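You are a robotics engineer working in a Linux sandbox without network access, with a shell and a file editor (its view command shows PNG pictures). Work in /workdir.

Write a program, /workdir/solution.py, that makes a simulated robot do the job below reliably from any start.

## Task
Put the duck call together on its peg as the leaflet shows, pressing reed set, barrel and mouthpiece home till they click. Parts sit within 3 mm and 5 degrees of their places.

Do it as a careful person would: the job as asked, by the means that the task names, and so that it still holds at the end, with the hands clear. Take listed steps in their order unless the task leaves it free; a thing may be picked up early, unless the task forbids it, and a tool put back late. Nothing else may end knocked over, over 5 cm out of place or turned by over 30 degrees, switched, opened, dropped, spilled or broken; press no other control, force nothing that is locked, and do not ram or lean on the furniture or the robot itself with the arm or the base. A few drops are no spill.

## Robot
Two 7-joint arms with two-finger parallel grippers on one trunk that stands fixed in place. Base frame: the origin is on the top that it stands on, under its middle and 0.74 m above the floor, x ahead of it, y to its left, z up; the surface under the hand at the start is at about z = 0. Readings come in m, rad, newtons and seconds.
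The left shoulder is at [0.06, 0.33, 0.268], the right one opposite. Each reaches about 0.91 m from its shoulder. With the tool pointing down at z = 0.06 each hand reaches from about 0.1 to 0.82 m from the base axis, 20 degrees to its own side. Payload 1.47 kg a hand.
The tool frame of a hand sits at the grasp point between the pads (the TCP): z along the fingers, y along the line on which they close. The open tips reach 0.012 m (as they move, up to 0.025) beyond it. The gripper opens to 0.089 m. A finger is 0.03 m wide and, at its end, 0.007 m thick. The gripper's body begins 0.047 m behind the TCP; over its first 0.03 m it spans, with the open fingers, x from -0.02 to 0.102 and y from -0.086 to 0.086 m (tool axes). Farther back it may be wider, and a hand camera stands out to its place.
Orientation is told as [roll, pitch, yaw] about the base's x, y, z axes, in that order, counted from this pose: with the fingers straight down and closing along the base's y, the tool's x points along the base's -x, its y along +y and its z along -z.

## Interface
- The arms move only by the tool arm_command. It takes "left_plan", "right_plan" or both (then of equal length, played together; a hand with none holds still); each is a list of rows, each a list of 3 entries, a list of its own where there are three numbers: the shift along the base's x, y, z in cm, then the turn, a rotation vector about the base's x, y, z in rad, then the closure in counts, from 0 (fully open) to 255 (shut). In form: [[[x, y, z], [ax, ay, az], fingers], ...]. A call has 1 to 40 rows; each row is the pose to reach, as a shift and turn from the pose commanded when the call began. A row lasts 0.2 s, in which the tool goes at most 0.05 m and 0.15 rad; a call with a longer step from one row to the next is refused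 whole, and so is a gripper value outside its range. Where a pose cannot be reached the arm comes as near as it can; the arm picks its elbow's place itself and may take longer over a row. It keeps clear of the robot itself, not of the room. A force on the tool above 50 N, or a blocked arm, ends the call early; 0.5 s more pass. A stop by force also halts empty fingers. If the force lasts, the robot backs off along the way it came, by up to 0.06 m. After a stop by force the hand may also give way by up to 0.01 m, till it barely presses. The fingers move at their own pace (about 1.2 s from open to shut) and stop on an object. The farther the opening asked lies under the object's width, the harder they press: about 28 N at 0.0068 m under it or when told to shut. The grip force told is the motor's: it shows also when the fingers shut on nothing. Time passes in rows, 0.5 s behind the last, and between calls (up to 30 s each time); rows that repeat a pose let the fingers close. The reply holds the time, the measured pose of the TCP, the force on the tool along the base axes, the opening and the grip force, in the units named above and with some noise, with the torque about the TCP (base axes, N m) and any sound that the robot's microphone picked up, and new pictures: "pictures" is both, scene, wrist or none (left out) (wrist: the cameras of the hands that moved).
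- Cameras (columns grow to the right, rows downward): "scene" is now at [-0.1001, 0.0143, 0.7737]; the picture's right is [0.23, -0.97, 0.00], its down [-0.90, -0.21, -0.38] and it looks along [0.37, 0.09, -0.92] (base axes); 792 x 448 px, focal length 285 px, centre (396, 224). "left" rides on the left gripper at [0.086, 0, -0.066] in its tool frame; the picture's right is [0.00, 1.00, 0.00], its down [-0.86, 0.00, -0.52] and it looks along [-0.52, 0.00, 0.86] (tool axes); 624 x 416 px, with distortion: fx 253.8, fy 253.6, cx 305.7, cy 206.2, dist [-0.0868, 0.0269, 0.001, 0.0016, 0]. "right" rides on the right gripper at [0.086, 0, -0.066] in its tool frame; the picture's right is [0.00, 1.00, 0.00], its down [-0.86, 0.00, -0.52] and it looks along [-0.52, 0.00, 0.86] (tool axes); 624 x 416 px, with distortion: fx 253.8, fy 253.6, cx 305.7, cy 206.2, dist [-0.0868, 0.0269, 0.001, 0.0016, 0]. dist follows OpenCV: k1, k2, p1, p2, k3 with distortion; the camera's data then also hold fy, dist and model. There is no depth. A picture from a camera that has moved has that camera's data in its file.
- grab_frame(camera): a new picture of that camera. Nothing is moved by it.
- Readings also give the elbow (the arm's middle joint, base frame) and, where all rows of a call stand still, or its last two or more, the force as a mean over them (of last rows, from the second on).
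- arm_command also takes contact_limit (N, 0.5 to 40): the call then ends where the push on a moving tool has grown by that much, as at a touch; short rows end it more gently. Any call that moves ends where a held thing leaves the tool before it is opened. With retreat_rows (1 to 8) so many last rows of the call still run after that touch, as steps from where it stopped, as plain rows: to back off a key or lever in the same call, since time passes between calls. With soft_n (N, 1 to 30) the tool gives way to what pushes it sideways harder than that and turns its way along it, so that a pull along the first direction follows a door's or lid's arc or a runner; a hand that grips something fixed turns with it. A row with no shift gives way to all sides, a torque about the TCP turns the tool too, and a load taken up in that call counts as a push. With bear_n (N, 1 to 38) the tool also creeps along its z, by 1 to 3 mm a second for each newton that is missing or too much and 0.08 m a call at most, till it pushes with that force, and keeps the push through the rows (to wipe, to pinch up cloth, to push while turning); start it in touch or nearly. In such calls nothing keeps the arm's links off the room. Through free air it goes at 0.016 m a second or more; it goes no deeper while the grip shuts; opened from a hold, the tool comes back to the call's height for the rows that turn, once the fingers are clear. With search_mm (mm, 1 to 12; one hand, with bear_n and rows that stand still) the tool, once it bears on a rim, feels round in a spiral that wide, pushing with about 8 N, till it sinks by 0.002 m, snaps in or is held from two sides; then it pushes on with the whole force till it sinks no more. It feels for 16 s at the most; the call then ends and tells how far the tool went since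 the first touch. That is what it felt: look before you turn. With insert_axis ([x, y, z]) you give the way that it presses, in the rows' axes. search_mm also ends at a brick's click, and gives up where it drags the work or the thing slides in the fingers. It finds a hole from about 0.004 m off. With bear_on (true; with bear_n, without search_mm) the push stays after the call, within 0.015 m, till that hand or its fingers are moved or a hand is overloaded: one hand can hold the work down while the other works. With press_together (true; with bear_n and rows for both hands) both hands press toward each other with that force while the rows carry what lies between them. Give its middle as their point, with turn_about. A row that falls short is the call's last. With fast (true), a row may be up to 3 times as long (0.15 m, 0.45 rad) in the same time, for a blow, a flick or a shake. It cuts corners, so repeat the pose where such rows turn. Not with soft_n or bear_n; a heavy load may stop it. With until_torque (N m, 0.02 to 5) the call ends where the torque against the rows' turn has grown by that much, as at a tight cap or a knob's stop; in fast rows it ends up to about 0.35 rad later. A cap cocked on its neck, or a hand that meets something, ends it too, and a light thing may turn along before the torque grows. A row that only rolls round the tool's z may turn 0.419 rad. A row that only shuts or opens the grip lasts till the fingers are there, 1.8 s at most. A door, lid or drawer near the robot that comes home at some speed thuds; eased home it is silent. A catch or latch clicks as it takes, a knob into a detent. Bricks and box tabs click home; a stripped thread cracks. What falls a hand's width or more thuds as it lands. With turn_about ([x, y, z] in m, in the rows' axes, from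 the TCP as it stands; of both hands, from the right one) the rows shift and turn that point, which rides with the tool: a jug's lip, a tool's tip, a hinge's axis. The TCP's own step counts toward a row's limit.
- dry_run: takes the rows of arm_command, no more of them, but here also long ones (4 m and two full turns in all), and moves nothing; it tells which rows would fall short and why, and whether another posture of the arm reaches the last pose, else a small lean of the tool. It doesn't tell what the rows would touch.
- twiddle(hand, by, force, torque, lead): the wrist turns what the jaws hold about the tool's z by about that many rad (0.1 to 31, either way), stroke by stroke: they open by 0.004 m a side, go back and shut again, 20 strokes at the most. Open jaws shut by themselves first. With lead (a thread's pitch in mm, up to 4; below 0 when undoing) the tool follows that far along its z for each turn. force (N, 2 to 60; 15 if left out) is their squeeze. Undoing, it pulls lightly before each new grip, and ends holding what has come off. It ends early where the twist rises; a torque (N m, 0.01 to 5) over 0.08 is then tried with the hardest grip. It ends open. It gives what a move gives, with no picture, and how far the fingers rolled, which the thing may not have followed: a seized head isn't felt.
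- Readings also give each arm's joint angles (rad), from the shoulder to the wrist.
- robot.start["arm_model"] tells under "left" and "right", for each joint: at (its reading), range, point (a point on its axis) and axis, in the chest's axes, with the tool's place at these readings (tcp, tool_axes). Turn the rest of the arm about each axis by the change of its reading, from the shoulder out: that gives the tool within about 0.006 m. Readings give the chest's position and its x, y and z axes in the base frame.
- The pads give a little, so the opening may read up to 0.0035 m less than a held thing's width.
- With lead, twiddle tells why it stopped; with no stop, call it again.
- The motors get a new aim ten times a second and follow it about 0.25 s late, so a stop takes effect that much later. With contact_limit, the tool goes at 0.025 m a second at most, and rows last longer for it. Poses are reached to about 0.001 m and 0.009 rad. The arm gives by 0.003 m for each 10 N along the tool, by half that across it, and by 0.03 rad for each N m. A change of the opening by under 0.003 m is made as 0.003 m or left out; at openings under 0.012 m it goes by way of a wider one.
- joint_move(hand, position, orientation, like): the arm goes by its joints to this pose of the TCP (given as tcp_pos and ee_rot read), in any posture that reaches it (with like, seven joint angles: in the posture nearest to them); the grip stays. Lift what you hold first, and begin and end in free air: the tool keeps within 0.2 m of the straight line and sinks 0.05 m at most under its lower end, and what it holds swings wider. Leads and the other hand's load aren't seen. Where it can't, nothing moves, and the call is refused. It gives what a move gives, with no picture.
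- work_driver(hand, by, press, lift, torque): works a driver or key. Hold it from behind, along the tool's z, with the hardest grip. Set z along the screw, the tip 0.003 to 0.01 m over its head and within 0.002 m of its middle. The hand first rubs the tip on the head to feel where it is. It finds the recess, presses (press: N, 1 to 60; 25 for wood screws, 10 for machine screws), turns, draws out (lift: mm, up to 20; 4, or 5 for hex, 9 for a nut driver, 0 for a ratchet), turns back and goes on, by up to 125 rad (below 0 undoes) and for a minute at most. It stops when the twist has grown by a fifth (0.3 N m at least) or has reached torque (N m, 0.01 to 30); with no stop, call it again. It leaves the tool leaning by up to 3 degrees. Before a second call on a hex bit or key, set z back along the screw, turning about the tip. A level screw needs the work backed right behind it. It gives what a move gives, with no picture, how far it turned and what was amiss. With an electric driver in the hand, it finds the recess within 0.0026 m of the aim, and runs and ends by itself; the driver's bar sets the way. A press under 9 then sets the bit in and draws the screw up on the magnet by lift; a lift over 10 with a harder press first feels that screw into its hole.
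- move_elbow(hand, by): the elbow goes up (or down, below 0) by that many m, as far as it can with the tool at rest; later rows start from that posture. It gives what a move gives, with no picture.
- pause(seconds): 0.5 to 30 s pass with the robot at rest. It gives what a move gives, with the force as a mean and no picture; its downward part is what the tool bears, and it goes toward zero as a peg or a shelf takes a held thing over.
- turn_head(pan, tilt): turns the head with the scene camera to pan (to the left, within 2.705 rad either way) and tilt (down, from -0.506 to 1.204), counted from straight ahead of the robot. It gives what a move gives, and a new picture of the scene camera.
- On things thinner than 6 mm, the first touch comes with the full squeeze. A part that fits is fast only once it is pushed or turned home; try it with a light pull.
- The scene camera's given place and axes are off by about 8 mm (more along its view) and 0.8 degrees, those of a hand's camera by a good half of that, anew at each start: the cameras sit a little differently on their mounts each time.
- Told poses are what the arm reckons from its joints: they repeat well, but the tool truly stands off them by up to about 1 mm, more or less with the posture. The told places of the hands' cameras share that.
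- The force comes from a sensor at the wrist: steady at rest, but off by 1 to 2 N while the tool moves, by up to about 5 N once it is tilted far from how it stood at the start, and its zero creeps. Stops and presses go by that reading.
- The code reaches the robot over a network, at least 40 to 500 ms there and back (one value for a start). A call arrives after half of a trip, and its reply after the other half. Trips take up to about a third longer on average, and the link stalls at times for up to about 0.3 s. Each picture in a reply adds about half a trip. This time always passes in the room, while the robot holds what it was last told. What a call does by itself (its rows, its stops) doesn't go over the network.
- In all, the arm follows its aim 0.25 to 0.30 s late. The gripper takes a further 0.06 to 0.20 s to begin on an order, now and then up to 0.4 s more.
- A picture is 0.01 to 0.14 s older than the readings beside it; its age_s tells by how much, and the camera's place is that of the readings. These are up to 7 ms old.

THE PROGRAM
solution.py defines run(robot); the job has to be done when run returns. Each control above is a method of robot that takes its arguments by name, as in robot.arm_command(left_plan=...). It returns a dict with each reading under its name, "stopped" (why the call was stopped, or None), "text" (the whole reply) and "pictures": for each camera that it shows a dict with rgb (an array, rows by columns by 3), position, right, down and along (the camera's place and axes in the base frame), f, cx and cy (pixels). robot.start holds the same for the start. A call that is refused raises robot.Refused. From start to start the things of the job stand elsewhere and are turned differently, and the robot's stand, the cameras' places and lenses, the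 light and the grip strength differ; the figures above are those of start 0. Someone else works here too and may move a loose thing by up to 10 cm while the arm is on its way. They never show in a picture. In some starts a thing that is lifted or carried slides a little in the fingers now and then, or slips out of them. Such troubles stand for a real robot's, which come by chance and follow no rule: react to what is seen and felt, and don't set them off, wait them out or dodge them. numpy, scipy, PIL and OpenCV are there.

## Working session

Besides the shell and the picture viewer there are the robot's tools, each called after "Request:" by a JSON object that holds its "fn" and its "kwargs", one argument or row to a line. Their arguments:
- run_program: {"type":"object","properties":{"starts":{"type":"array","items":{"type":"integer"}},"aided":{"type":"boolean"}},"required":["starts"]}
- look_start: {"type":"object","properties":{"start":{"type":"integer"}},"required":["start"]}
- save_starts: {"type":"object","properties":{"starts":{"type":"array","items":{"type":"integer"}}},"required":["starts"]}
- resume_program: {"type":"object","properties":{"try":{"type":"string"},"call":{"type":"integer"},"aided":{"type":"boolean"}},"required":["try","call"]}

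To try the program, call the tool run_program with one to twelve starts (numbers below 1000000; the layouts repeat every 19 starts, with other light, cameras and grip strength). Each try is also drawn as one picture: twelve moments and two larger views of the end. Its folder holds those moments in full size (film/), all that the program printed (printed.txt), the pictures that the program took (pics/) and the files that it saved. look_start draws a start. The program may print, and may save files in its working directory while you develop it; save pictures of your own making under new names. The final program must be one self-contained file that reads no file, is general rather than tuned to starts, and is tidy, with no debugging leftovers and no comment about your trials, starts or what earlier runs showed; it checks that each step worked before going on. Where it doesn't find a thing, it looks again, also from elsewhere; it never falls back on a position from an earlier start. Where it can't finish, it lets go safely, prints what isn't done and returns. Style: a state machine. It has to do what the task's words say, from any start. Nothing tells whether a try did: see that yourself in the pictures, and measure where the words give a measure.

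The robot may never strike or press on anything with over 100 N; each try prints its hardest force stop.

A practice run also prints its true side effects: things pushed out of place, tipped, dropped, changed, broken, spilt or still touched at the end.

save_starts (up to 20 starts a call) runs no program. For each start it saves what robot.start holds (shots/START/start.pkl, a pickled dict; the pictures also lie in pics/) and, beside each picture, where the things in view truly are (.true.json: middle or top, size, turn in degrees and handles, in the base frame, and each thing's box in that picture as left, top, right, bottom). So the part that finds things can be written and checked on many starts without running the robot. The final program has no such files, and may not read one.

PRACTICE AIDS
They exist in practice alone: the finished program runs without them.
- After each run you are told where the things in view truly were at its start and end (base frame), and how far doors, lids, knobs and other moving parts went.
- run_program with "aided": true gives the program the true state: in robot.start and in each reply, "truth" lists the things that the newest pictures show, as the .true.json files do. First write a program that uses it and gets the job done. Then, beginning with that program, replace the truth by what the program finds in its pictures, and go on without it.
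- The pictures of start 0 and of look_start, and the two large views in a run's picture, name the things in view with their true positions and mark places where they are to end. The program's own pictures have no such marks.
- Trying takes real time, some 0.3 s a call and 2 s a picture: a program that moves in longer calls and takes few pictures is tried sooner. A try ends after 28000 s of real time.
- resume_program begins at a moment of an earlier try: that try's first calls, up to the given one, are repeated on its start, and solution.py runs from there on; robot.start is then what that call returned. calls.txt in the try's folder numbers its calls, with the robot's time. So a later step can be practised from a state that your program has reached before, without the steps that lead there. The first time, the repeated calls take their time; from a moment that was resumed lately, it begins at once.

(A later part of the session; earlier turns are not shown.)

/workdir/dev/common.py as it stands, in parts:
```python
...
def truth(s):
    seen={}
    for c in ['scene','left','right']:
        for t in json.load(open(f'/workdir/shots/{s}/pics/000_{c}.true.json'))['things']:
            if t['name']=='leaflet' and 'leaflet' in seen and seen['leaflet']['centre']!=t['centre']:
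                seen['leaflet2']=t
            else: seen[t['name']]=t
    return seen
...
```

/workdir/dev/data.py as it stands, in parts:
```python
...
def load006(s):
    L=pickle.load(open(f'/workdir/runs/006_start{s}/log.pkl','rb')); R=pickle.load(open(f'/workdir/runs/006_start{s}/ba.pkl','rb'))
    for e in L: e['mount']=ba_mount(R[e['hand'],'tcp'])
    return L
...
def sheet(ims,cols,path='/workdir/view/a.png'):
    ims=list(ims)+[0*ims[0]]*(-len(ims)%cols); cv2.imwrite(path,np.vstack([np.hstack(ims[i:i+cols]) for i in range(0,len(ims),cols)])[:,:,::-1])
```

```bash
cd /workdir; cat dev/data.py dev/x_base.py dev/x_mech.py dev/t2.py dev/mock.py dev/t6.py
```

```text
import sys,glob,pickle,os; sys.path.insert(0,'/workdir/dev')
for f in sorted(glob.glob('/workdir/dev/src/*.py')): exec(compile(open(f).read(),f,'exec'))
np.set_printoptions(precision=3,suppress=True,linewidth=200)
TN={'insert':'call insert','reed set':'reed set','barrel':'call barrel','band':'brass band','mouthpiece':'mouthpiece'}
def ba_mount(x): return Pose(NOMINAL_MOUNT.p+x[:3]*MM,turn(x[3:6]*DEG)@NOMINAL_MOUNT.R)
def true_pose(part,T):
    t=[t for t in T if t['name']==TN[part.name]]
    if not t: return None
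    t=t[0]; a=(t['yaw']-90)*DEG; k=t['tilt']*DEG
    ax=np.array([np.cos(a)*np.sin(k),np.sin(a)*np.sin(k),np.cos(k)])
    if part is REED: ax[:2]*=-1
    R=swing(Z,ax)
    if part is REED and abs(ax[2])<0.5: R=np.c_[unit(Z-ax*ax[2]),np.cross(ax,unit(Z-ax*ax[2])),ax]
    return Pose(np.array(t['centre'])-ax*part.length/2,R)
def load006(s):
    L=pickle.load(open(f'/workdir/runs/006_start{s}/log.pkl','rb')); R=pickle.load(open(f'/workdir/runs/006_start{s}/ba.pkl','rb'))
    for e in L: e['mount']=ba_mount(R[e['hand'],'tcp'])
    return L
def view_of(e,mount=None): return View(e['pic'],Pose(*e['pose']),e['w'],mount or e['mount'])
def dots(im,uv,S,o=(0,0),c=(255,0,255)):
    for q in uv: cv2.circle(im,tuple(np.round((q-o+.5)*S-.5).astype(int).tolist()),1,c,-1)
def zoom(rgb,c,half,S):
    o=np.round(c).astype(int)-half; o=np.clip(o,-250,[800,600]); im=cv2.copyMakeBorder(rgb,400,400,400,400,cv2.BORDER_CONSTANT)[o[1]+400:o[1]+400+2*half,o[0]+400:o[0]+400+2*half]
    return cv2.resize((255*(np.clip(im,0,255)/255)**0.75).astype(np.uint8),None,fx=S,fy=S,interpolation=cv2.INTER_CUBIC),o
def sheet(ims,cols,path='/workdir/view/a.png'):
    ims=list(ims)+[0*ims[0]]*(-len(ims)%cols); cv2.imwrite(path,np.vstack([np.hstack(ims[i:i+cols]) for i in range(0,len(ims),cols)])[:,:,::-1])
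import pickle
np.set_printoptions(precision=4,suppress=True,linewidth=200)
MOUNT0=Pose((0.0865,0,-0.0661),np.array([[0,1,0],[-0.856,0,-0.517],[-0.517,0,0.856]]).T)
def truth_obstacles(rig):
    T=rig.robot.start['truth']
    for i,t in enumerate(T):
        c=np.array(t['centre'])
        if t['name']=='leaflet':
            F=Pose((c[0],c[1],0),turn(Z*(t['yaw']+90)*DEG))
            rig.obstacles[f'l{i}']=[Box(F@Pose((-0.097,0,0),turn(Y*30*DEG)),(-0.01,-0.22,0),(0.1,0.22,0.315))]
        else: rig.obstacles[f'o{i}']=[Drum((c[0],c[1],0),(c[0],c[1],t['foot_top_z'][1]),0.036)]
    rig.obstacles['mid']=[Box(Pose(),(0.15,-0.2,0),(0.3,0.2,0.055))]
    rig.obstacles['walls']=[Box(Pose(),(-0.3,0.42,0),(1,1,0.17)),Box(Pose(),(-0.3,-1,0),(1,-0.5,0.27)),Box(Pose(),(0.43,0.3,0),(1,1,0.27))]
def snap(arm,tag,log):
    r=arm.rig.call('grab_frame',camera=arm.hand) if False else arm.rig.robot.grab_frame(camera=arm.hand)
    log.append(dict(tag=tag,hand=arm.hand,pic=r['pictures'][arm.hand],pose=(arm.pose.p,arm.pose.R),q=arm.q,w=arm.opening,keys={k:v for k,v in r.items() if k not in('pictures',)}))
def cam_pose(target,dist,tilt,head):
    R=turn(Z*head)@turn(Y*(31.1*DEG-tilt))@DOWN
    along=R@MOUNT0.axis
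    return Pose(np.array(target)-dist*along-R@MOUNT0.p,R)


PAD_HALF = 0.015
def grasp_pose(point, depth, heading, lean, width):
    R = turn(Z * heading) @ turn(Y * lean) @ DOWN
    a = abs(lean)
    slide = min(PAD_HALF, depth / np.tan(2 * a + 1e-6))
    corner = point - depth * Z - np.sign(lean + 1e-9) * slide * (turn(Z * heading) @ X) * -1
    return Pose(corner - R @ (-np.sign(lean + 1e-9) * PAD_HALF, 0, tip_reach(width)), R)
TN={'insert':'call insert','reed set':'reed set','barrel':'call barrel','band':'brass band','mouthpiece':'mouthpiece'}
def true_pose(part,T):
    t=[t for t in T if t['name']==TN[part.name]]
    if not t: return None
    t=t[0]; a=(t['yaw']-90)*DEG; k=t['tilt']*DEG
    ax=np.array([np.cos(a)*np.sin(k),np.sin(a)*np.sin(k),np.cos(k)])
    if part is REED: ax[:2]*=-1
    return Pose(np.array(t['centre'])-ax*part.length/2,swing(Z,ax))
def short(r,arm):
    t=r['text']; i=t.find('time_s'); print('  | stopped',str(r['stopped'])[:80],'| F',arm.read('contact_force'),'w',arm.opening,[ (k,v) for k,v in r.items() if 'sound' in k or 'hear' in k])
def see(arm,tag,log,part=None):
    r=arm.rig.robot.grab_frame(camera=arm.hand)
    log.append(dict(tag=tag,hand=arm.hand,pic=r['pictures'][arm.hand],pose=(arm.pose.p,arm.pose.R),q=arm.q,w=arm.opening,truth=r.get('truth')))
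    if part:
        t=[t for t in r['truth'] if t['name']==TN[part.name]]
        print('  ',tag,[(t['centre'],t['yaw'],t['tilt']) for t in t])
    return r['truth']
def run(robot):
    log=[]
    try: work(robot,log)
    finally: pickle.dump(log,open('log.pkl','wb'))
def work(robot,log):
    REED.hold=0.034
    rig=Rig(robot); truth_obstacles(rig); T=robot.start['truth']; peg=np.array([0.2,0.01,0])
    for k in [k for k in rig.obstacles if k[0]=='o']:
        if T[int(k[1:])]['name'] in TN.values(): del rig.obstacles[k]
    poses={p:true_pose(p,T) for p in PARTS}
    for p in PARTS: rig.obstacles[p.name]=[p.shape(poses[p])]
    rig.obstacles['mid']=[Box(Pose(peg),(-0.036,-0.051,0),(0.036,0.051,0.018)),Drum((0.261,0.133,0),(0.261,0.133,0.02),0.03)]
    rig.obstacles['stack']=[Drum(peg,peg+PEG_TOP*Z,0.006)]
    park={h:Pose((0.27,0.45*SIDE[h],0.36),DOWN) for h in HANDS}
    for h in HANDS: print(rig.arms[h].park())
    last=None
    for part in PARTS:
      for attempt in range(3):
        pose=poses[part]; lying=abs(pose.axis[2])<0.5
        point=pose((0,0,part.hold)); depth=min(point[2]-0.002,0.014 if lying else 0.0065)
        if lying: h=np.arctan2(pose.axis[1],pose.axis[0]); C=[(h,l*DEG,(45-l)/30) for l in (45,35,25,15,0)]+[(h+np.pi,-l*DEG,(45-l)/30) for l in (25,15,0)]
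        else: C=[(h,l*DEG,abs(l)/10) for h in np.arange(0,6.28,np.pi/8) for l in (0,12,24,36,-12,-24)]
        G=[grasp_pose(point,depth,h,l,part.width) for h,l,c in C]
        wide=part.width+0.024
        ways=[[g.shifted(Z*(0.05+(0 if lying else part.length-part.hold))),g] for g in G]; best={}
        for h in HANDS: best[h]=min([c+C[i][2] for c,i,q in rig.arms[h].options(ways,hand_balls(wide),('table',part.name),True)],default=99)
        print(best); arm=rig.arms[min(best,key=best.get)]; arm.other.park(); arm.grip(wide)
        i=arm.reach(ways,[c[2] for c in C],touch=('table',part.name))
        print(part.name,arm.hand,'grasp',np.array(C[i][:2])/DEG)
        hover=arm.pose
        now=true_pose(part,see(arm,'hover',log,part))
        if now is None: now=true_pose(part,robot.grab_frame(camera='scene')['truth'])
        if np.linalg.norm(now.p-pose.p)>0.003:
            poses[part]=now; rig.obstacles[part.name]=[part.shape(now)]; print('moved'); continue
        arm.settle(G[i]); see(arm,'open',log); arm.grip(0); held=arm.pose.inverse()@pose; see(arm,'shut',log)
        del rig.obstacles[part.name]; arm.load=part.balls(held)
        arm.glide(hover); see(arm,'lifted',log,part); print('   w',arm.opening)
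        if arm.opening<0.005:
            arm.load=np.zeros((0,4)); robot.pause(seconds=3); poses[part]=true_pose(part,robot.grab_frame(camera='scene')['truth']); continue
        break
      S=[Pose(peg+Z*part.seat,turn(Z*a))@held.inverse() for a in np.arange(0,6.28,np.pi/8)]
      up=part.clear-part.seat
      i=arm.reach([[s.shifted(Z*(up+0.025)),s] for s in S],touch=('stack','mid'))
      print('   place',S[i].axis,arm.q)
      z=lambda:print('   z-seat',(arm.pose.p-S[i].p)*1e3)
      entry=S[i].shifted(Z*((0.081 if part is BARREL else part.clear)-part.seat+0.003))
      for off in (0.003,0.002,0.001,0):
          d=np.array([0.8,0.6,0])*off
          if part is BARREL and off==0.003: arm.settle(S[i].shifted(Z*(up+0.004))); arm.glide(entry,contact_limit=4,step=0.004)
          arm.settle(entry.shifted(d)); 
          r=arm.glide(S[i].shifted(d-0.002*Z),step=0.001,contact_limit=3); print(off,end=''); z(); see(arm,'touch',log,part)
          if off==0.003:
              r=rig.call('arm_command',pictures='none',**{arm.hand+'_plan':[[[0,0,0],[0,0,0],255]]*3},bear_n=8,search_mm=5,insert_axis=[0,0,-1]); print(r['text'][r['text'].find('joints allow')+50:].replace('\n',' '),r['time_s']); short(r,arm); z(); see(arm,'search',log,part)
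          if off: arm.glide(entry.shifted(d),step=0.003)
      if part.clicks:
          for F in (6,9,12,15,18):
              r=rig.call('arm_command',pictures='none',**{arm.hand+'_plan':[[[0,0,0],[0,0,0],255]]*8},bear_n=F,insert_axis=[0,0,-1]); print(F,end=''); short(r,arm); z()
              if r.get('heard'): break
          see(arm,'pressed',log,part)
      arm.grip(wide); arm.load=np.zeros((0,4)); see(arm,'released',log,part)
      arm.glide(arm.pose.shifted(Z*(part.length-part.hold+0.04))); see(arm,'after',log,part)
      rig.obstacles['stack'].append(part.shape(Pose(peg+Z*part.seat)))
import sys; sys.path.insert(0,'dev')
from fingers import *
def lines(g):
    return np.array([[(g[0],g[1],-25),(g[0]+g[10],g[1]+g[11],-13)],[(g[2],g[3],-1),(g[2],g[3]+g[12],8)],[(g[4],49.6,g[5]),(g[4],46.8,g[5])],[(10,g[6],g[7]),(-11,g[6]+g[13],g[7])],[(g[8],g[9],7),(g[8],g[9]+g[14],-20)]])*MM
N=[14,8,4,12,16]
def pts(g):
    L=lines(g); P=np.vstack([np.linspace(a,b,n) for (a,b),n in zip(L,N)]); T=np.vstack([np.tile(unit(b-a),(n,1)) for (a,b),n in zip(L,N)])
    return np.vstack([P,P*(1,-1,1)]),np.vstack([T,-T*(1,-1,1)])
def outline(v,x,g):
    P,T=pts(g); B=mount(x).inverse(); uv=v.pixels(B(P)); t=unit(v.pixels(B(P+1e-4*T))-uv); return uv,np.c_[-t[:,1],t[:,0]]
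g0=np.array([8.4,58,15.5,51.2,15.4,10.4,44.3,10.5,-13.7,44.2,0,0,0,0,0])
obs=[]
for run,h,xb,v,L in data:
    x=xb.copy(); dark=-v.rgb.mean(2)
    for reach in (8,4,2):
        uv,n=outline(v,x,g0); off,pk=find_steps(dark,uv,n,reach)
        x=xb+adjust(lambda d:outline(v,xb+d,g0)[0],x-xb,n,off,(pk>10)*1.,np.array([3,3,3,.3,.3,.3]),0.3)[0]
    obs.append((uv+off[:,None]*n,n,pk))
def res(z):
    g=z[:15]; out=[(g-g0)/2]
    for i,(run,h,xb,v,L) in enumerate(data):
        x=z[15+7*i:22+7*i]; uv,_=outline(v,x[:6],g); e,n,pk=obs[i]
        out+=[(((e-uv)*n).sum(1)-x[6])/0.25,(x[:6]-xb)/[.5,.5,.7,.06,.06,.08],[x[6]/0.3]]
    return np.concatenate(out)
z=np.r_[g0,np.concatenate([np.r_[d[2],0] for d in data])]
for it in range(3):
    for i,(run,h,xb,v,L) in enumerate(data):
        uv,n=outline(v,z[15+7*i:21+7*i],z[:15]); off,pk=find_steps(-v.rgb.mean(2),uv,n,(4,2,2)[it]); obs[i]=(uv+off[:,None]*n,n,pk)
    r=least_squares(res,z,loss='soft_l1',max_nfev=25,x_scale=np.r_[np.ones(15),np.tile([1,1,1,.1,.1,.1,.2],len(data))]); z=r.x
g=r.x[:15]; print(g.round(2).tolist()); D=r.x[15:].reshape(-1,7); dd=D[:,:6]-np.array([d[2] for d in data]); print('vs BA mean',dd.mean(0),'std',dd.std(0),'swell',D[:,6].mean(),D[:,6].std())
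print('left',dd[::2].mean(0),'right',dd[1::2].mean(0))
E=np.array([((obs[i][0]-outline(data[i][3],D[i,:6],g)[0])*obs[i][1]).sum(1)-D[i,6] for i in range(len(data))]); print(E.mean(0).round(2)); print(E.std())
# finger-only estimates
F=[]
for i,(run,h,xb,v,L) in enumerate(data):
    e,n,pk=obs[i]; x=least_squares(lambda x:np.r_[(((e-outline(v,x[:6],g)[0])*n).sum(1)-x[6])/0.2,x/[5,3,6,.35,.35,.35,.3]],np.zeros(7),loss='soft_l1').x; F.append(x[:6]-xb)
    m1,m2=mount(x),mount(xb); F[-1]=np.r_[F[-1],[np.linalg.norm(v.pixels(m1.inverse()([p]))-v.pixels(m2.inverse()([p]))) for p in ((0,0,0.02),(0,0,0.1))]]
F=np.array(F); print('finger only vs BA',F.mean(0),F.std(0))
for i in range(len(data)): print(data[i][0][-7:],data[i][1][0],E[i].std().round(2),dd[i].round(2),np.array([E[i][a:b].mean() for a,b in zip(np.cumsum([0]+N+N)[:-1],np.cumsum(N+N))]).round(1))
ims=[]
for i in (0,5,6,12,15,22):
    v=data[i][3]; uv,_=outline(v,D[i,:6],g); o=np.round(uv[24]).astype(int)-[45,20]
    im=cv2.resize((255*(v.rgb[o[1]:o[1]+85,o[0]:o[0]+85]/255)**0.5).astype(np.uint8),None,fx=6,fy=6,interpolation=cv2.INTER_CUBIC)
    for p,c in ((uv,(255,0,255)),(obs[i][0],(0,255,0))):
        for q in p: cv2.circle(im,tuple(np.round((q-o+.5)*6-.5).astype(int).tolist()),2,c,-1)
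    ims.append(im)
cv2.imwrite('view/a.png',np.vstack([np.hstack(ims[i:i+3]) for i in (0,3)])[:,:,::-1])
import numpy as np, common
from scipy.spatial.transform import Rotation
class Mock:
    class Refused(Exception): pass
    def __init__(self,s,S):
        self.S=S; self.start=dict(common.start(s)); self.start['truth']=list(common.truth(s).values()); self.r=dict(self.start,stopped=None,text='')
        self.K={h:S.Kinematics(self.start,h) for h in S.HANDS}; self.calls=0
    def set(self,h,q):
        P=self.K[h].pose(q); self.r=dict(self.r); self.calls+=1
        self.r[h+'_joint angles']=list(q); self.r[h+'_tcp_pos']=list(P.p); self.r[h+'_ee_rot']=list(Rotation.from_matrix(P.R@self.S.DOWN).as_euler('xyz')); return self.r
    def joint_move(self,hand,position,orientation,like): return self.set(hand,np.array(like))
    def dry_run(self,**k): return dict(text='ok')
    def pause(self,seconds): return self.r
    def grab_frame(self,camera): return dict(pictures={camera:None},truth=self.start['truth'])
    def arm_command(self,left_plan=None,right_plan=None,**k):
        for h,plan in (('left',left_plan),('right',right_plan)):
            if plan:
                q=np.array(self.r[h+'_joint angles']); P=self.K[h].pose(q)
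                for sh,tw,c in plan: q=self.K[h].solve([self.S.Pose(P.p+np.array(sh)/100,self.S.turn(tw)@P.R)],[q])[0][0]
                self.set(h,q); self.r[h+'_grip_width']=max(0.0888*(1-c/255),0.025)
        return self.r
import sys,time; sys.path.insert(0,'.'); sys.path.insert(0,'dev')
import solution as S
from mock import Mock
t=time.time(); m=Mock(0,S); S.short=lambda r,a:None; S.see=lambda arm,*a:m.start['truth']; m.start['pictures']=None
for h in S.HANDS: print(m.K[h].pose(list(S.Arm.PARKED)+[0]).p)
S.work(m,[]); print(time.time()-t,m.calls)
```

View /workdir/start0/pics/000_scene.png

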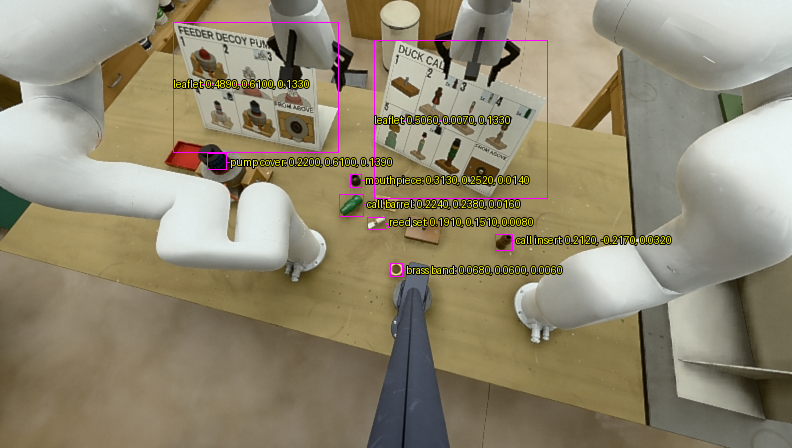

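View /workdir/start0/pics/000_right.png

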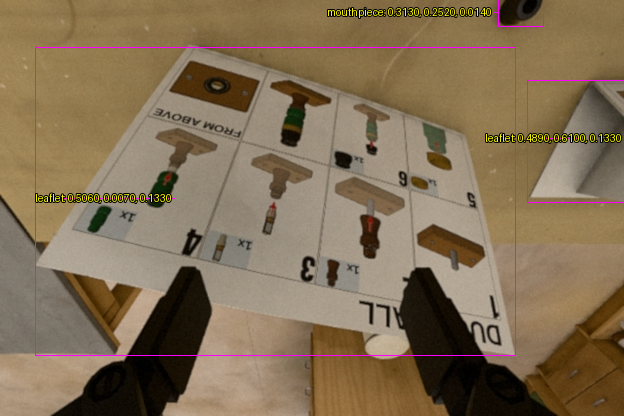

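```bash
cd /workdir; cat dev/x_cal.py dev/t9.py dev/t10.py dev/common.py dev/fingers.py; ls runs; ls shots/0; cat shots/0/pics/*scene.true.json | head -c 3000
```

```text
def run(robot):
    rig=Rig(robot); truth_obstacles(rig); log=[]; T=robot.start['truth']
    rng=np.random.default_rng(int(1e4*robot.start['left_tcp_pos'][0]))
    park={h:Pose((0.27,0.45*SIDE[h],0.36),DOWN) for h in HANDS}
    for h in HANDS:
        a=rig.arms[h]; a.glide(Pose((a.pose.p[0]-0.04,a.pose.p[1],0.36),DOWN))
    for h in HANDS: print(h,'park',rig.arms[h].reach([park[h]]) is not None)
    for h in HANDS:
        arm=rig.arms[h]; s=SIDE[h]
        def shot(poses,tag):
            if arm.reach(poses): rig.call('pause',seconds=0.5); snap(arm,tag,log); log[-1]['truth']=T
            else: print('no',h,tag)
        shot([cam_pose((0.29,0.08*s,0),0.36,0,0)],'survey')
        for dist,tilt,head in [(0.24,31,0),(0.24,31,60),(0.24,31,120),(0.24,31,180),(0.2,10,60),(0.22,50,70),(0.25,5,0),(0.24,40,-30)]:
            shot([cam_pose((0.27,0.02,0),dist,tilt*DEG,s*head*DEG)],'cal')
        for t in T:
            if t['name'] in('call insert','brass band','reed set','call barrel','mouthpiece') and t['centre'][1]*s>0:
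                c=np.array(t['centre']); top=t['foot_top_z'][1]; a0=rng.uniform(-3,3)
                shot([Pose((c[0],c[1],top+0.05),turn(Z*(a0+k))@DOWN) for k in (0,0.8,1.6,2.4,3.2,4,4.8,5.6)],t['name'])
                shot([cam_pose(c,0.19,8*DEG,a0+k) for k in (0,0.8,1.6,2.4,3.2,4,4.8,5.6)],t['name'])
        arm.reach([park[h]])
    pickle.dump(log,open('log.pkl','wb'))
from data import *
rng=np.random.default_rng(0); D={p.name:[] for p in PARTS}; D['table']=[]; D['near']=[]
for s in range(1,13):
    for e in load006(s):
        v=view_of(e); g=np.stack(np.meshgrid(np.arange(0,624),np.arange(0,416)),-1)
        P=v.at_height(g[::4,::4].reshape(-1,2).astype(float),0).reshape(104,156,3); ok=(P[...,0]>0.06)&(P[...,0]<0.33)&(np.abs(P[...,1])<0.26); ok[58:,:58]=0; ok[58:,94:]=0
        if ok.sum()<500: continue
        ref=np.median(v.rgb[::4,::4][ok],0); c=v.rgb/ref; allm=np.zeros((416,624),np.uint8)
        for part in PARTS:
            if (s,part.name) in ((3,'barrel'),(11,'barrel'),(12,'insert')): continue
            T=true_pose(part,e['truth'])
            if T is None: continue
            m=paint(v,part.pieces,T); m[232:,:235]=0; m[232:,375:]=0; m[370:]=0; allm|=m
            ring=cv2.dilate(m,np.ones((13,13)))&~cv2.dilate(m,np.ones((7,7))); ring[232:]=0
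            if part is BAND:
                a=paint(v,turned([(0,13),(0.1,13)]),T); b=paint(v,turned([(11.9,13),(12,13)]),T); m[(a&b)>0]=0
            m=cv2.erode(m,np.ones((3,3)))
            if e['tag'] in('survey',TN[part.name]) and m.sum()>50 and ring.any():
                D[part.name].append(rng.choice(c[m>0],150)); D['near'].append(rng.choice(c[ring>0],60))
        if e['tag']=='survey': D['table'].append(rng.choice(c[::4,::4][ok&(cv2.dilate(allm,np.ones((9,9)))[::4,::4]==0)],1000))
pickle.dump(D,open('/tmp/D.pkl','wb'))
def plot(x,y,col,xl,yl,title):
    im=np.full((330,260,3),255,np.uint8); px=lambda x:np.clip((np.array(x)-xl[0])/(xl[1]-xl[0])*259,0,259).astype(int); py=lambda y:np.clip((yl[1]-np.array(y))/(yl[1]-yl[0])*329,0,329).astype(int)
    for g in np.arange(-3,2,0.5): im[:,px(g)]=(150,150,255) if g==0 else 215; im[py(g)]=(150,150,255) if g==0 else 215
    im[py(y),px(x)]=col; cv2.putText(im,title,(4,14),0,0.5,(0,0,255),1); im[:,0]=0; return im
A=[];B=[]
for k,d in D.items():
    c=np.vstack(d); L=np.log(c+0.06); col=np.clip(c*[150,120,75],0,235)
    A.append(plot(L[:,0]-L[:,1],L[:,2]-L[:,1],col,(-1.5,1),(-2,1.2),k+' r-g / b-g')); B.append(plot(L[:,1],L[:,2]-L[:,1],col,(-2.9,1),(-2,1.2),'g / b-g'))
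sheet(A+B,7)
from data import *
D=pickle.load(open('/tmp/D.pkl','rb')); c=np.vstack(D['near']); k=(c[:,1]>0.3)&(c[:,1]<1.3)&(c[:,2]<c[:,1]+0.15)
print(np.polyfit(c[k,1],c[k,0],1),np.polyfit(c[k,1],c[k,2],1))
for lo in np.arange(0.2,1.4,0.15):
    m=(c[:,1]>lo)&(c[:,1]<lo+0.15); print(round(lo+0.075,2),m.sum(),np.percentile(c[m,0]-c[m,1],[5,50,95]),np.percentile(c[m,2]-c[m,1],[5,50,95]))
def feats(v):
    g=np.stack(np.meshgrid(np.arange(0,624,4),np.arange(0,416,4)),-1)
    P=v.at_height(g.reshape(-1,2).astype(float),0).reshape(104,156,3); ok=(P[...,0]>0.06)&(P[...,0]<0.33)&(np.abs(P[...,1])<0.26); ok[58:,:58]=0; ok[58:,94:]=0
    c=v.rgb/np.median(v.rgb[::4,::4][ok],0); r,g,b=np.moveaxis(c,2,0)
    return g,r-g-0.04*(1-g),b-g+0.25*(1-g)
ims=[]
for s,tag,k in ((5,'survey',0),(11,'survey',1),(4,'call insert',0),(5,'brass band',0),(11,'reed set',0)):
    e=[e for e in load006(s) if e['tag']==tag][k]; v=view_of(e); g,red,blue=feats(v)
    show=lambda x,sc:np.clip(np.stack([128+x*sc,128-np.abs(x)*sc*0.5,128-x*sc],-1),0,255).astype(np.uint8)
    sl=(slice(40,330),slice(100,520))
    ims+=[e['pic']['rgb'][sl],np.repeat(np.clip(g*128,0,255).astype(np.uint8)[sl][...,None],3,2),show(red,700)[sl],show(-blue,400)[sl]]
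sheet(ims,4)
import numpy as np, pickle, json, cv2, glob, os
from scipy.spatial.transform import Rotation as Rot
def start(s): return pickle.load(open(f'/workdir/shots/{s}/start.pkl','rb'))
def truth(s):
    seen={}
    for c in ['scene','left','right']:
        for t in json.load(open(f'/workdir/shots/{s}/pics/000_{c}.true.json'))['things']:
            if t['name']=='leaflet' and 'leaflet' in seen and seen['leaflet']['centre']!=t['centre']:
                seen['leaflet2']=t
            else: seen[t['name']]=t
    return seen
def loadpic(path):
    d=json.load(open(path.replace('.png','.json')))
    d['rgb']=cv2.imread(path)[:,:,::-1].copy()
    return d
def back(p,u,v,z):
    K=np.array([[p['f'],0,p['cx']],[0,p.get('fy',p['f']),p['cy']],[0,0,1.]])
    xy=cv2.undistortPoints(np.array([[[u,v]]],float),K,np.array(p.get('dist',np.zeros(5)),float))[0,0]
    d=xy[0]*np.array(p['right'])+xy[1]*np.array(p['down'])+np.array(p['along'])
    o=np.array(p['position'])
    return o+d*(z-o[2])/d[2]
def proj(p,X):
    X=np.atleast_2d(X)-np.array(p['position'])
    c=X@np.array([p['right'],p['down'],p['along']]).T
    x,y=c[:,0]/c[:,2],c[:,1]/c[:,2]
    k1,k2,p1,p2,k3=p.get('dist',np.zeros(5)); r2=x*x+y*y; g=1+k1*r2+k2*r2*r2+k3*r2**3
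    xd=x*g+2*p1*x*y+p2*(r2+2*x*x); yd=y*g+p1*(r2+2*y*y)+2*p2*x*y
    return np.c_[xd*p['f']+p['cx'],yd*p.get('fy',p['f'])+p['cy']]
def circ(c,r,n=48):
    a=np.linspace(0,2*np.pi,n+1); return np.array(c)+r*np.c_[np.cos(a),np.sin(a),0*a]
def draw(im,uv,S,col=(255,0,255),off=(0,0)):
    cv2.polylines(im,[np.round(((uv-off+0.5)*S-0.5)*16).astype(np.int32)],False,col,1,cv2.LINE_AA,4)
def boxlines(lo,hi):
    x0,y0,z0=lo;x1,y1,z1=hi
    L=[np.array([[x0,y0,z],[x1,y0,z],[x1,y1,z],[x0,y1,z],[x0,y0,z]]) for z in (z0,z1)]
    return L+[np.array([[x,y,z0],[x,y,z1]]) for x in (x0,x1) for y in (y0,y1)]
import sys; sys.path.insert(0,'dev')
from ba import *
exec(open('dev/src/40_view.py').read())
data=[]
for run in ['runs/005_start0']+sorted(glob.glob('runs/006_start*')):
    log=pickle.load(open(run+'/log.pkl','rb')); res=pickle.load(open(run+'/ba.pkl','rb'))
    for h in HANDS:
        L=[e for e in log if e['hand']==h and e['tag'] in('cal','survey')]
        med=np.median([e['pic']['rgb'] for e in L],0)
        data.append((run,h,res[h,'tcp'],View(dict(L[0]['pic'],rgb=med),Pose(),0.0887,NOMINAL_MOUNT),L))
def mount(x): return Pose(NOMINAL_MOUNT.p+x[:3]*MM,turn(x[3:6]*DEG)@NOMINAL_MOUNT.R)
if __name__=='__main__':
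    v=data[0][3]; M=mount(data[0][2])
    def hit(u,vv,ax,val):
        uv=np.array([[30+(u+.5)/2.8-.5,250+(vv-704+.5)/2.8-.5]]); d=M.R@undist(data[0][4][0]['pic'],uv)[0]; return (M.p+d*(val-M.p[ax])/d[ax])*1e3
    for n,u,vv in [('A',208,1035),('B',333,838),('C',338,836),('D',390,748),('E',432,747),('K1',75,1110),('K2',118,1060),('K3',165,1042),('K4',25,1160)]: print(n,hit(u,vv,0,0.015))
    for n,u,vv in [('F',443,756),('G',484,875),('H',392,1120)]: print(n,hit(u,vv,1,-0.04435))
    for n,u,vv in [('F',1079,758),('G',1043,878),('H',1122,1125)]: print(n,hit(u,vv,1,0.04435))
002_start4
003_start0
004_start0
005_start0
006_start1
006_start10
006_start11
006_start12
006_start2
006_start3
006_start4
006_start5
006_start6
006_start7
006_start8
006_start9
007_start0
008_start0
009_start0
010_start0
011_start0
012_start0
013_start0
014_start0
015_start0
016_start0
017_start0
018_start0
pics
start.pkl
{"time_s": 0.0, "things": [{"name": "call insert", "centre": [0.212, -0.217, 0.032], "size": [0.034, 0.032, 0.063], "yaw": -142.0, "tilt": 0, "foot_top_z": [0.0, 0.063], "box": [495, 234, 512, 250]}, {"name": "brass band", "centre": [0.068, 0.06, 0.006], "size": [0.034, 0.033, 0.012], "yaw": 17.0, "tilt": 0, "foot_top_z": [0.0, 0.012], "box": [390, 263, 402, 276]}, {"name": "reed set", "centre": [0.191, 0.151, 0.008], "size": [0.015, 0.016, 0.056], "yaw": 43.0, "tilt": 90, "foot_top_z": [0.0, 0.016], "box": [367, 217, 385, 229]}, {"name": "call barrel", "centre": [0.224, 0.238, 0.016], "size": [0.034, 0.032, 0.072], "yaw": -121.0, "tilt": 90, "foot_top_z": [0.0, 0.032], "box": [339, 194, 363, 216]}, {"name": "mouthpiece", "centre": [0.313, 0.252, 0.014], "size": [0.034, 0.032, 0.028], "yaw": 105.0, "tilt": 0, "foot_top_z": [0.0, 0.028], "box": [350, 174, 361, 187]}, {"name": "leaflet",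 "centre": [0.506, 0.007, 0.133], "size": [0.42, 0.193, 0.265], "yaw": -107.0, "tilt": 0, "foot_top_z": [0.0, 0.265], "box": [374, 40, 547, 198]}, {"name": "pump cover", "centre": [0.22, 0.61, 0.139], "size": [0.049, 0.046, 0.033], "yaw": -90.0, "tilt": 0, "foot_top_z": [0.122, 0.155], "box": [207, 153, 226, 169]}, {"name": "new impeller", "centre": [0.18, 0.44, 0.012], "size": [0.036, 0.034, 0.023], "yaw": -90.0, "tilt": 0, "foot_top_z": [0.0, 0.023]}, {"name": "leaflet", "centre": [0.489, 0.61, 0.133], "size": [0.42, 0.193, 0.265], "yaw": -90.0, "tilt": 0, "foot_top_z": [0.0, 0.265], "box": [173, 22, 338, 152]}]}
```

```bash
cd /workdir/dev; cat > t11.py <<'E'
from data import *
ims=[]
for s in (1,2,5,7,9,10):
    L=load006(s); e=[e for e in L if e['tag']=='survey'][s%2]; ims.append(e['pic']['rgb'])
sheet(ims,3)
E
python t11.py; python - <<'E'
import sys; sys.path.insert(0,'/workdir/dev')
import common, numpy as np
for s in range(19):
    T=common.truth(s)
    print(s,' '.join(f"{k[:9].replace('call ','')}({v['centre'][0]:.2f},{v['centre'][1]:.2f}|{v['yaw']:.0f})" for k,v in T.items() if k in('call insert','brass band','reed set','call barrel','mouthpiece','leaflet')))
E
```

```text
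0 inse(0.21,-0.22|-142) brass ban(0.07,0.06|17) reed set(0.19,0.15|43) barr(0.22,0.24|-121) mouthpiec(0.31,0.25|105) leaflet(0.51,0.01|-107)
1 inse(0.37,-0.02|-129) brass ban(0.31,-0.17|126) reed set(0.23,0.20|70) barr(0.34,0.21|-98) mouthpiec(0.17,0.10|-151) leaflet(0.53,-0.17|-92)
2 inse(0.29,-0.11|-78) brass ban(0.19,0.12|25) reed set(0.26,0.11|175) barr(0.37,-0.17|53) mouthpiec(0.38,0.24|164) leaflet(0.54,-0.08|-86)
3 inse(0.11,-0.09|5) brass ban(0.31,0.08|-165) reed set(0.26,-0.02|-163) barr(0.10,0.13|-63) mouthpiec(0.20,0.17|22) leaflet(0.48,0.14|-101)
4 inse(0.08,-0.11|-109) brass ban(0.25,-0.32|155) reed set(0.16,0.04|-165) barr(0.29,-0.06|105) mouthpiec(0.20,0.12|8) leaflet(0.51,-0.02|-86)
5 inse(0.29,0.03|110) brass ban(0.36,-0.13|-74) reed set(0.22,-0.12|-70) barr(0.09,-0.10|151) mouthpiec(0.27,0.20|-79) leaflet(0.53,-0.14|-91)
6 inse(0.16,0.13|133) brass ban(0.21,-0.11|164) reed set(0.06,0.09|156) barr(0.27,0.25|-89) mouthpiec(0.12,0.02|110) leaflet(0.46,-0.02|-78)
7 inse(0.15,-0.01|42) brass ban(0.07,-0.08|-145) reed set(0.29,-0.12|-128) barr(0.38,-0.07|-144) mouthpiec(0.19,-0.15|-16) leaflet(0.56,-0.06|-84)
8 inse(0.23,-0.20|112) brass ban(0.08,-0.10|-151) reed set(0.17,-0.09|47) barr(0.16,0.09|50) mouthpiec(0.32,0.00|-19) leaflet(0.55,0.04|-87)
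9 inse(0.33,-0.07|-104) brass ban(0.22,-0.33|-81) reed set(0.17,-0.10|49) barr(0.22,-0.21|13) mouthpiec(0.27,0.04|77) leaflet(0.49,-0.01|-90)
10 inse(0.31,-0.11|-176) brass ban(0.23,-0.08|86) reed set(0.19,-0.02|-35) barr(0.21,0.17|89) mouthpiec(0.08,0.12|71) leaflet(0.54,-0.01|-81)
11 inse(0.18,0.20|-162) brass ban(0.13,-0.01|-96) reed set(0.21,0.02|-103) barr(0.31,-0.21|130) mouthpiec(0.20,-0.11|-167) leaflet(0.50,-0.02|-84)
12 inse(0.30,-0.19|161) brass ban(0.23,-0.17|-158) reed set(0.09,0.03|-64) barr(0.12,-0.05|62) mouthpiec(0.26,0.04|170) leaflet(0.52,-0.16|-106)
13 inse(0.19,0.09|149) brass ban(0.03,0.14|52) reed set(0.27,-0.02|59) barr(0.15,0.20|-167) mouthpiec(0.22,0.29|-108) leaflet(0.50,0.12|-101)
14 inse(0.31,0.11|119) brass ban(0.38,-0.03|-174) reed set(0.20,0.10|-102) barr(0.24,-0.17|-103) mouthpiec(0.10,0.04|167) leaflet(0.56,-0.07|-89)
15 inse(0.19,-0.10|-137) brass ban(0.29,-0.19|-122) reed set(0.32,-0.06|-18) barr(0.20,0.12|174) mouthpiec(0.26,0.14|-42) leaflet(0.53,-0.17|-98)
16 inse(0.17,-0.04|-26) brass ban(0.13,0.20|-2) reed set(0.27,-0.05|-171) barr(0.02,0.15|-33) mouthpiec(0.24,0.15|-101) leaflet(0.54,-0.05|-94)
17 inse(0.10,-0.04|31) brass ban(0.21,-0.20|162) reed set(0.22,0.03|68) barr(0.09,0.11|30) mouthpiec(0.18,0.20|-32) leaflet(0.46,0.05|-75)
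18 inse(0.11,-0.01|120) brass ban(0.17,-0.08|179) reed set(0.07,0.15|30) barr(0.35,0.04|57) mouthpiec(0.26,0.23|130) leaflet(0.52,0.05|-89)
```

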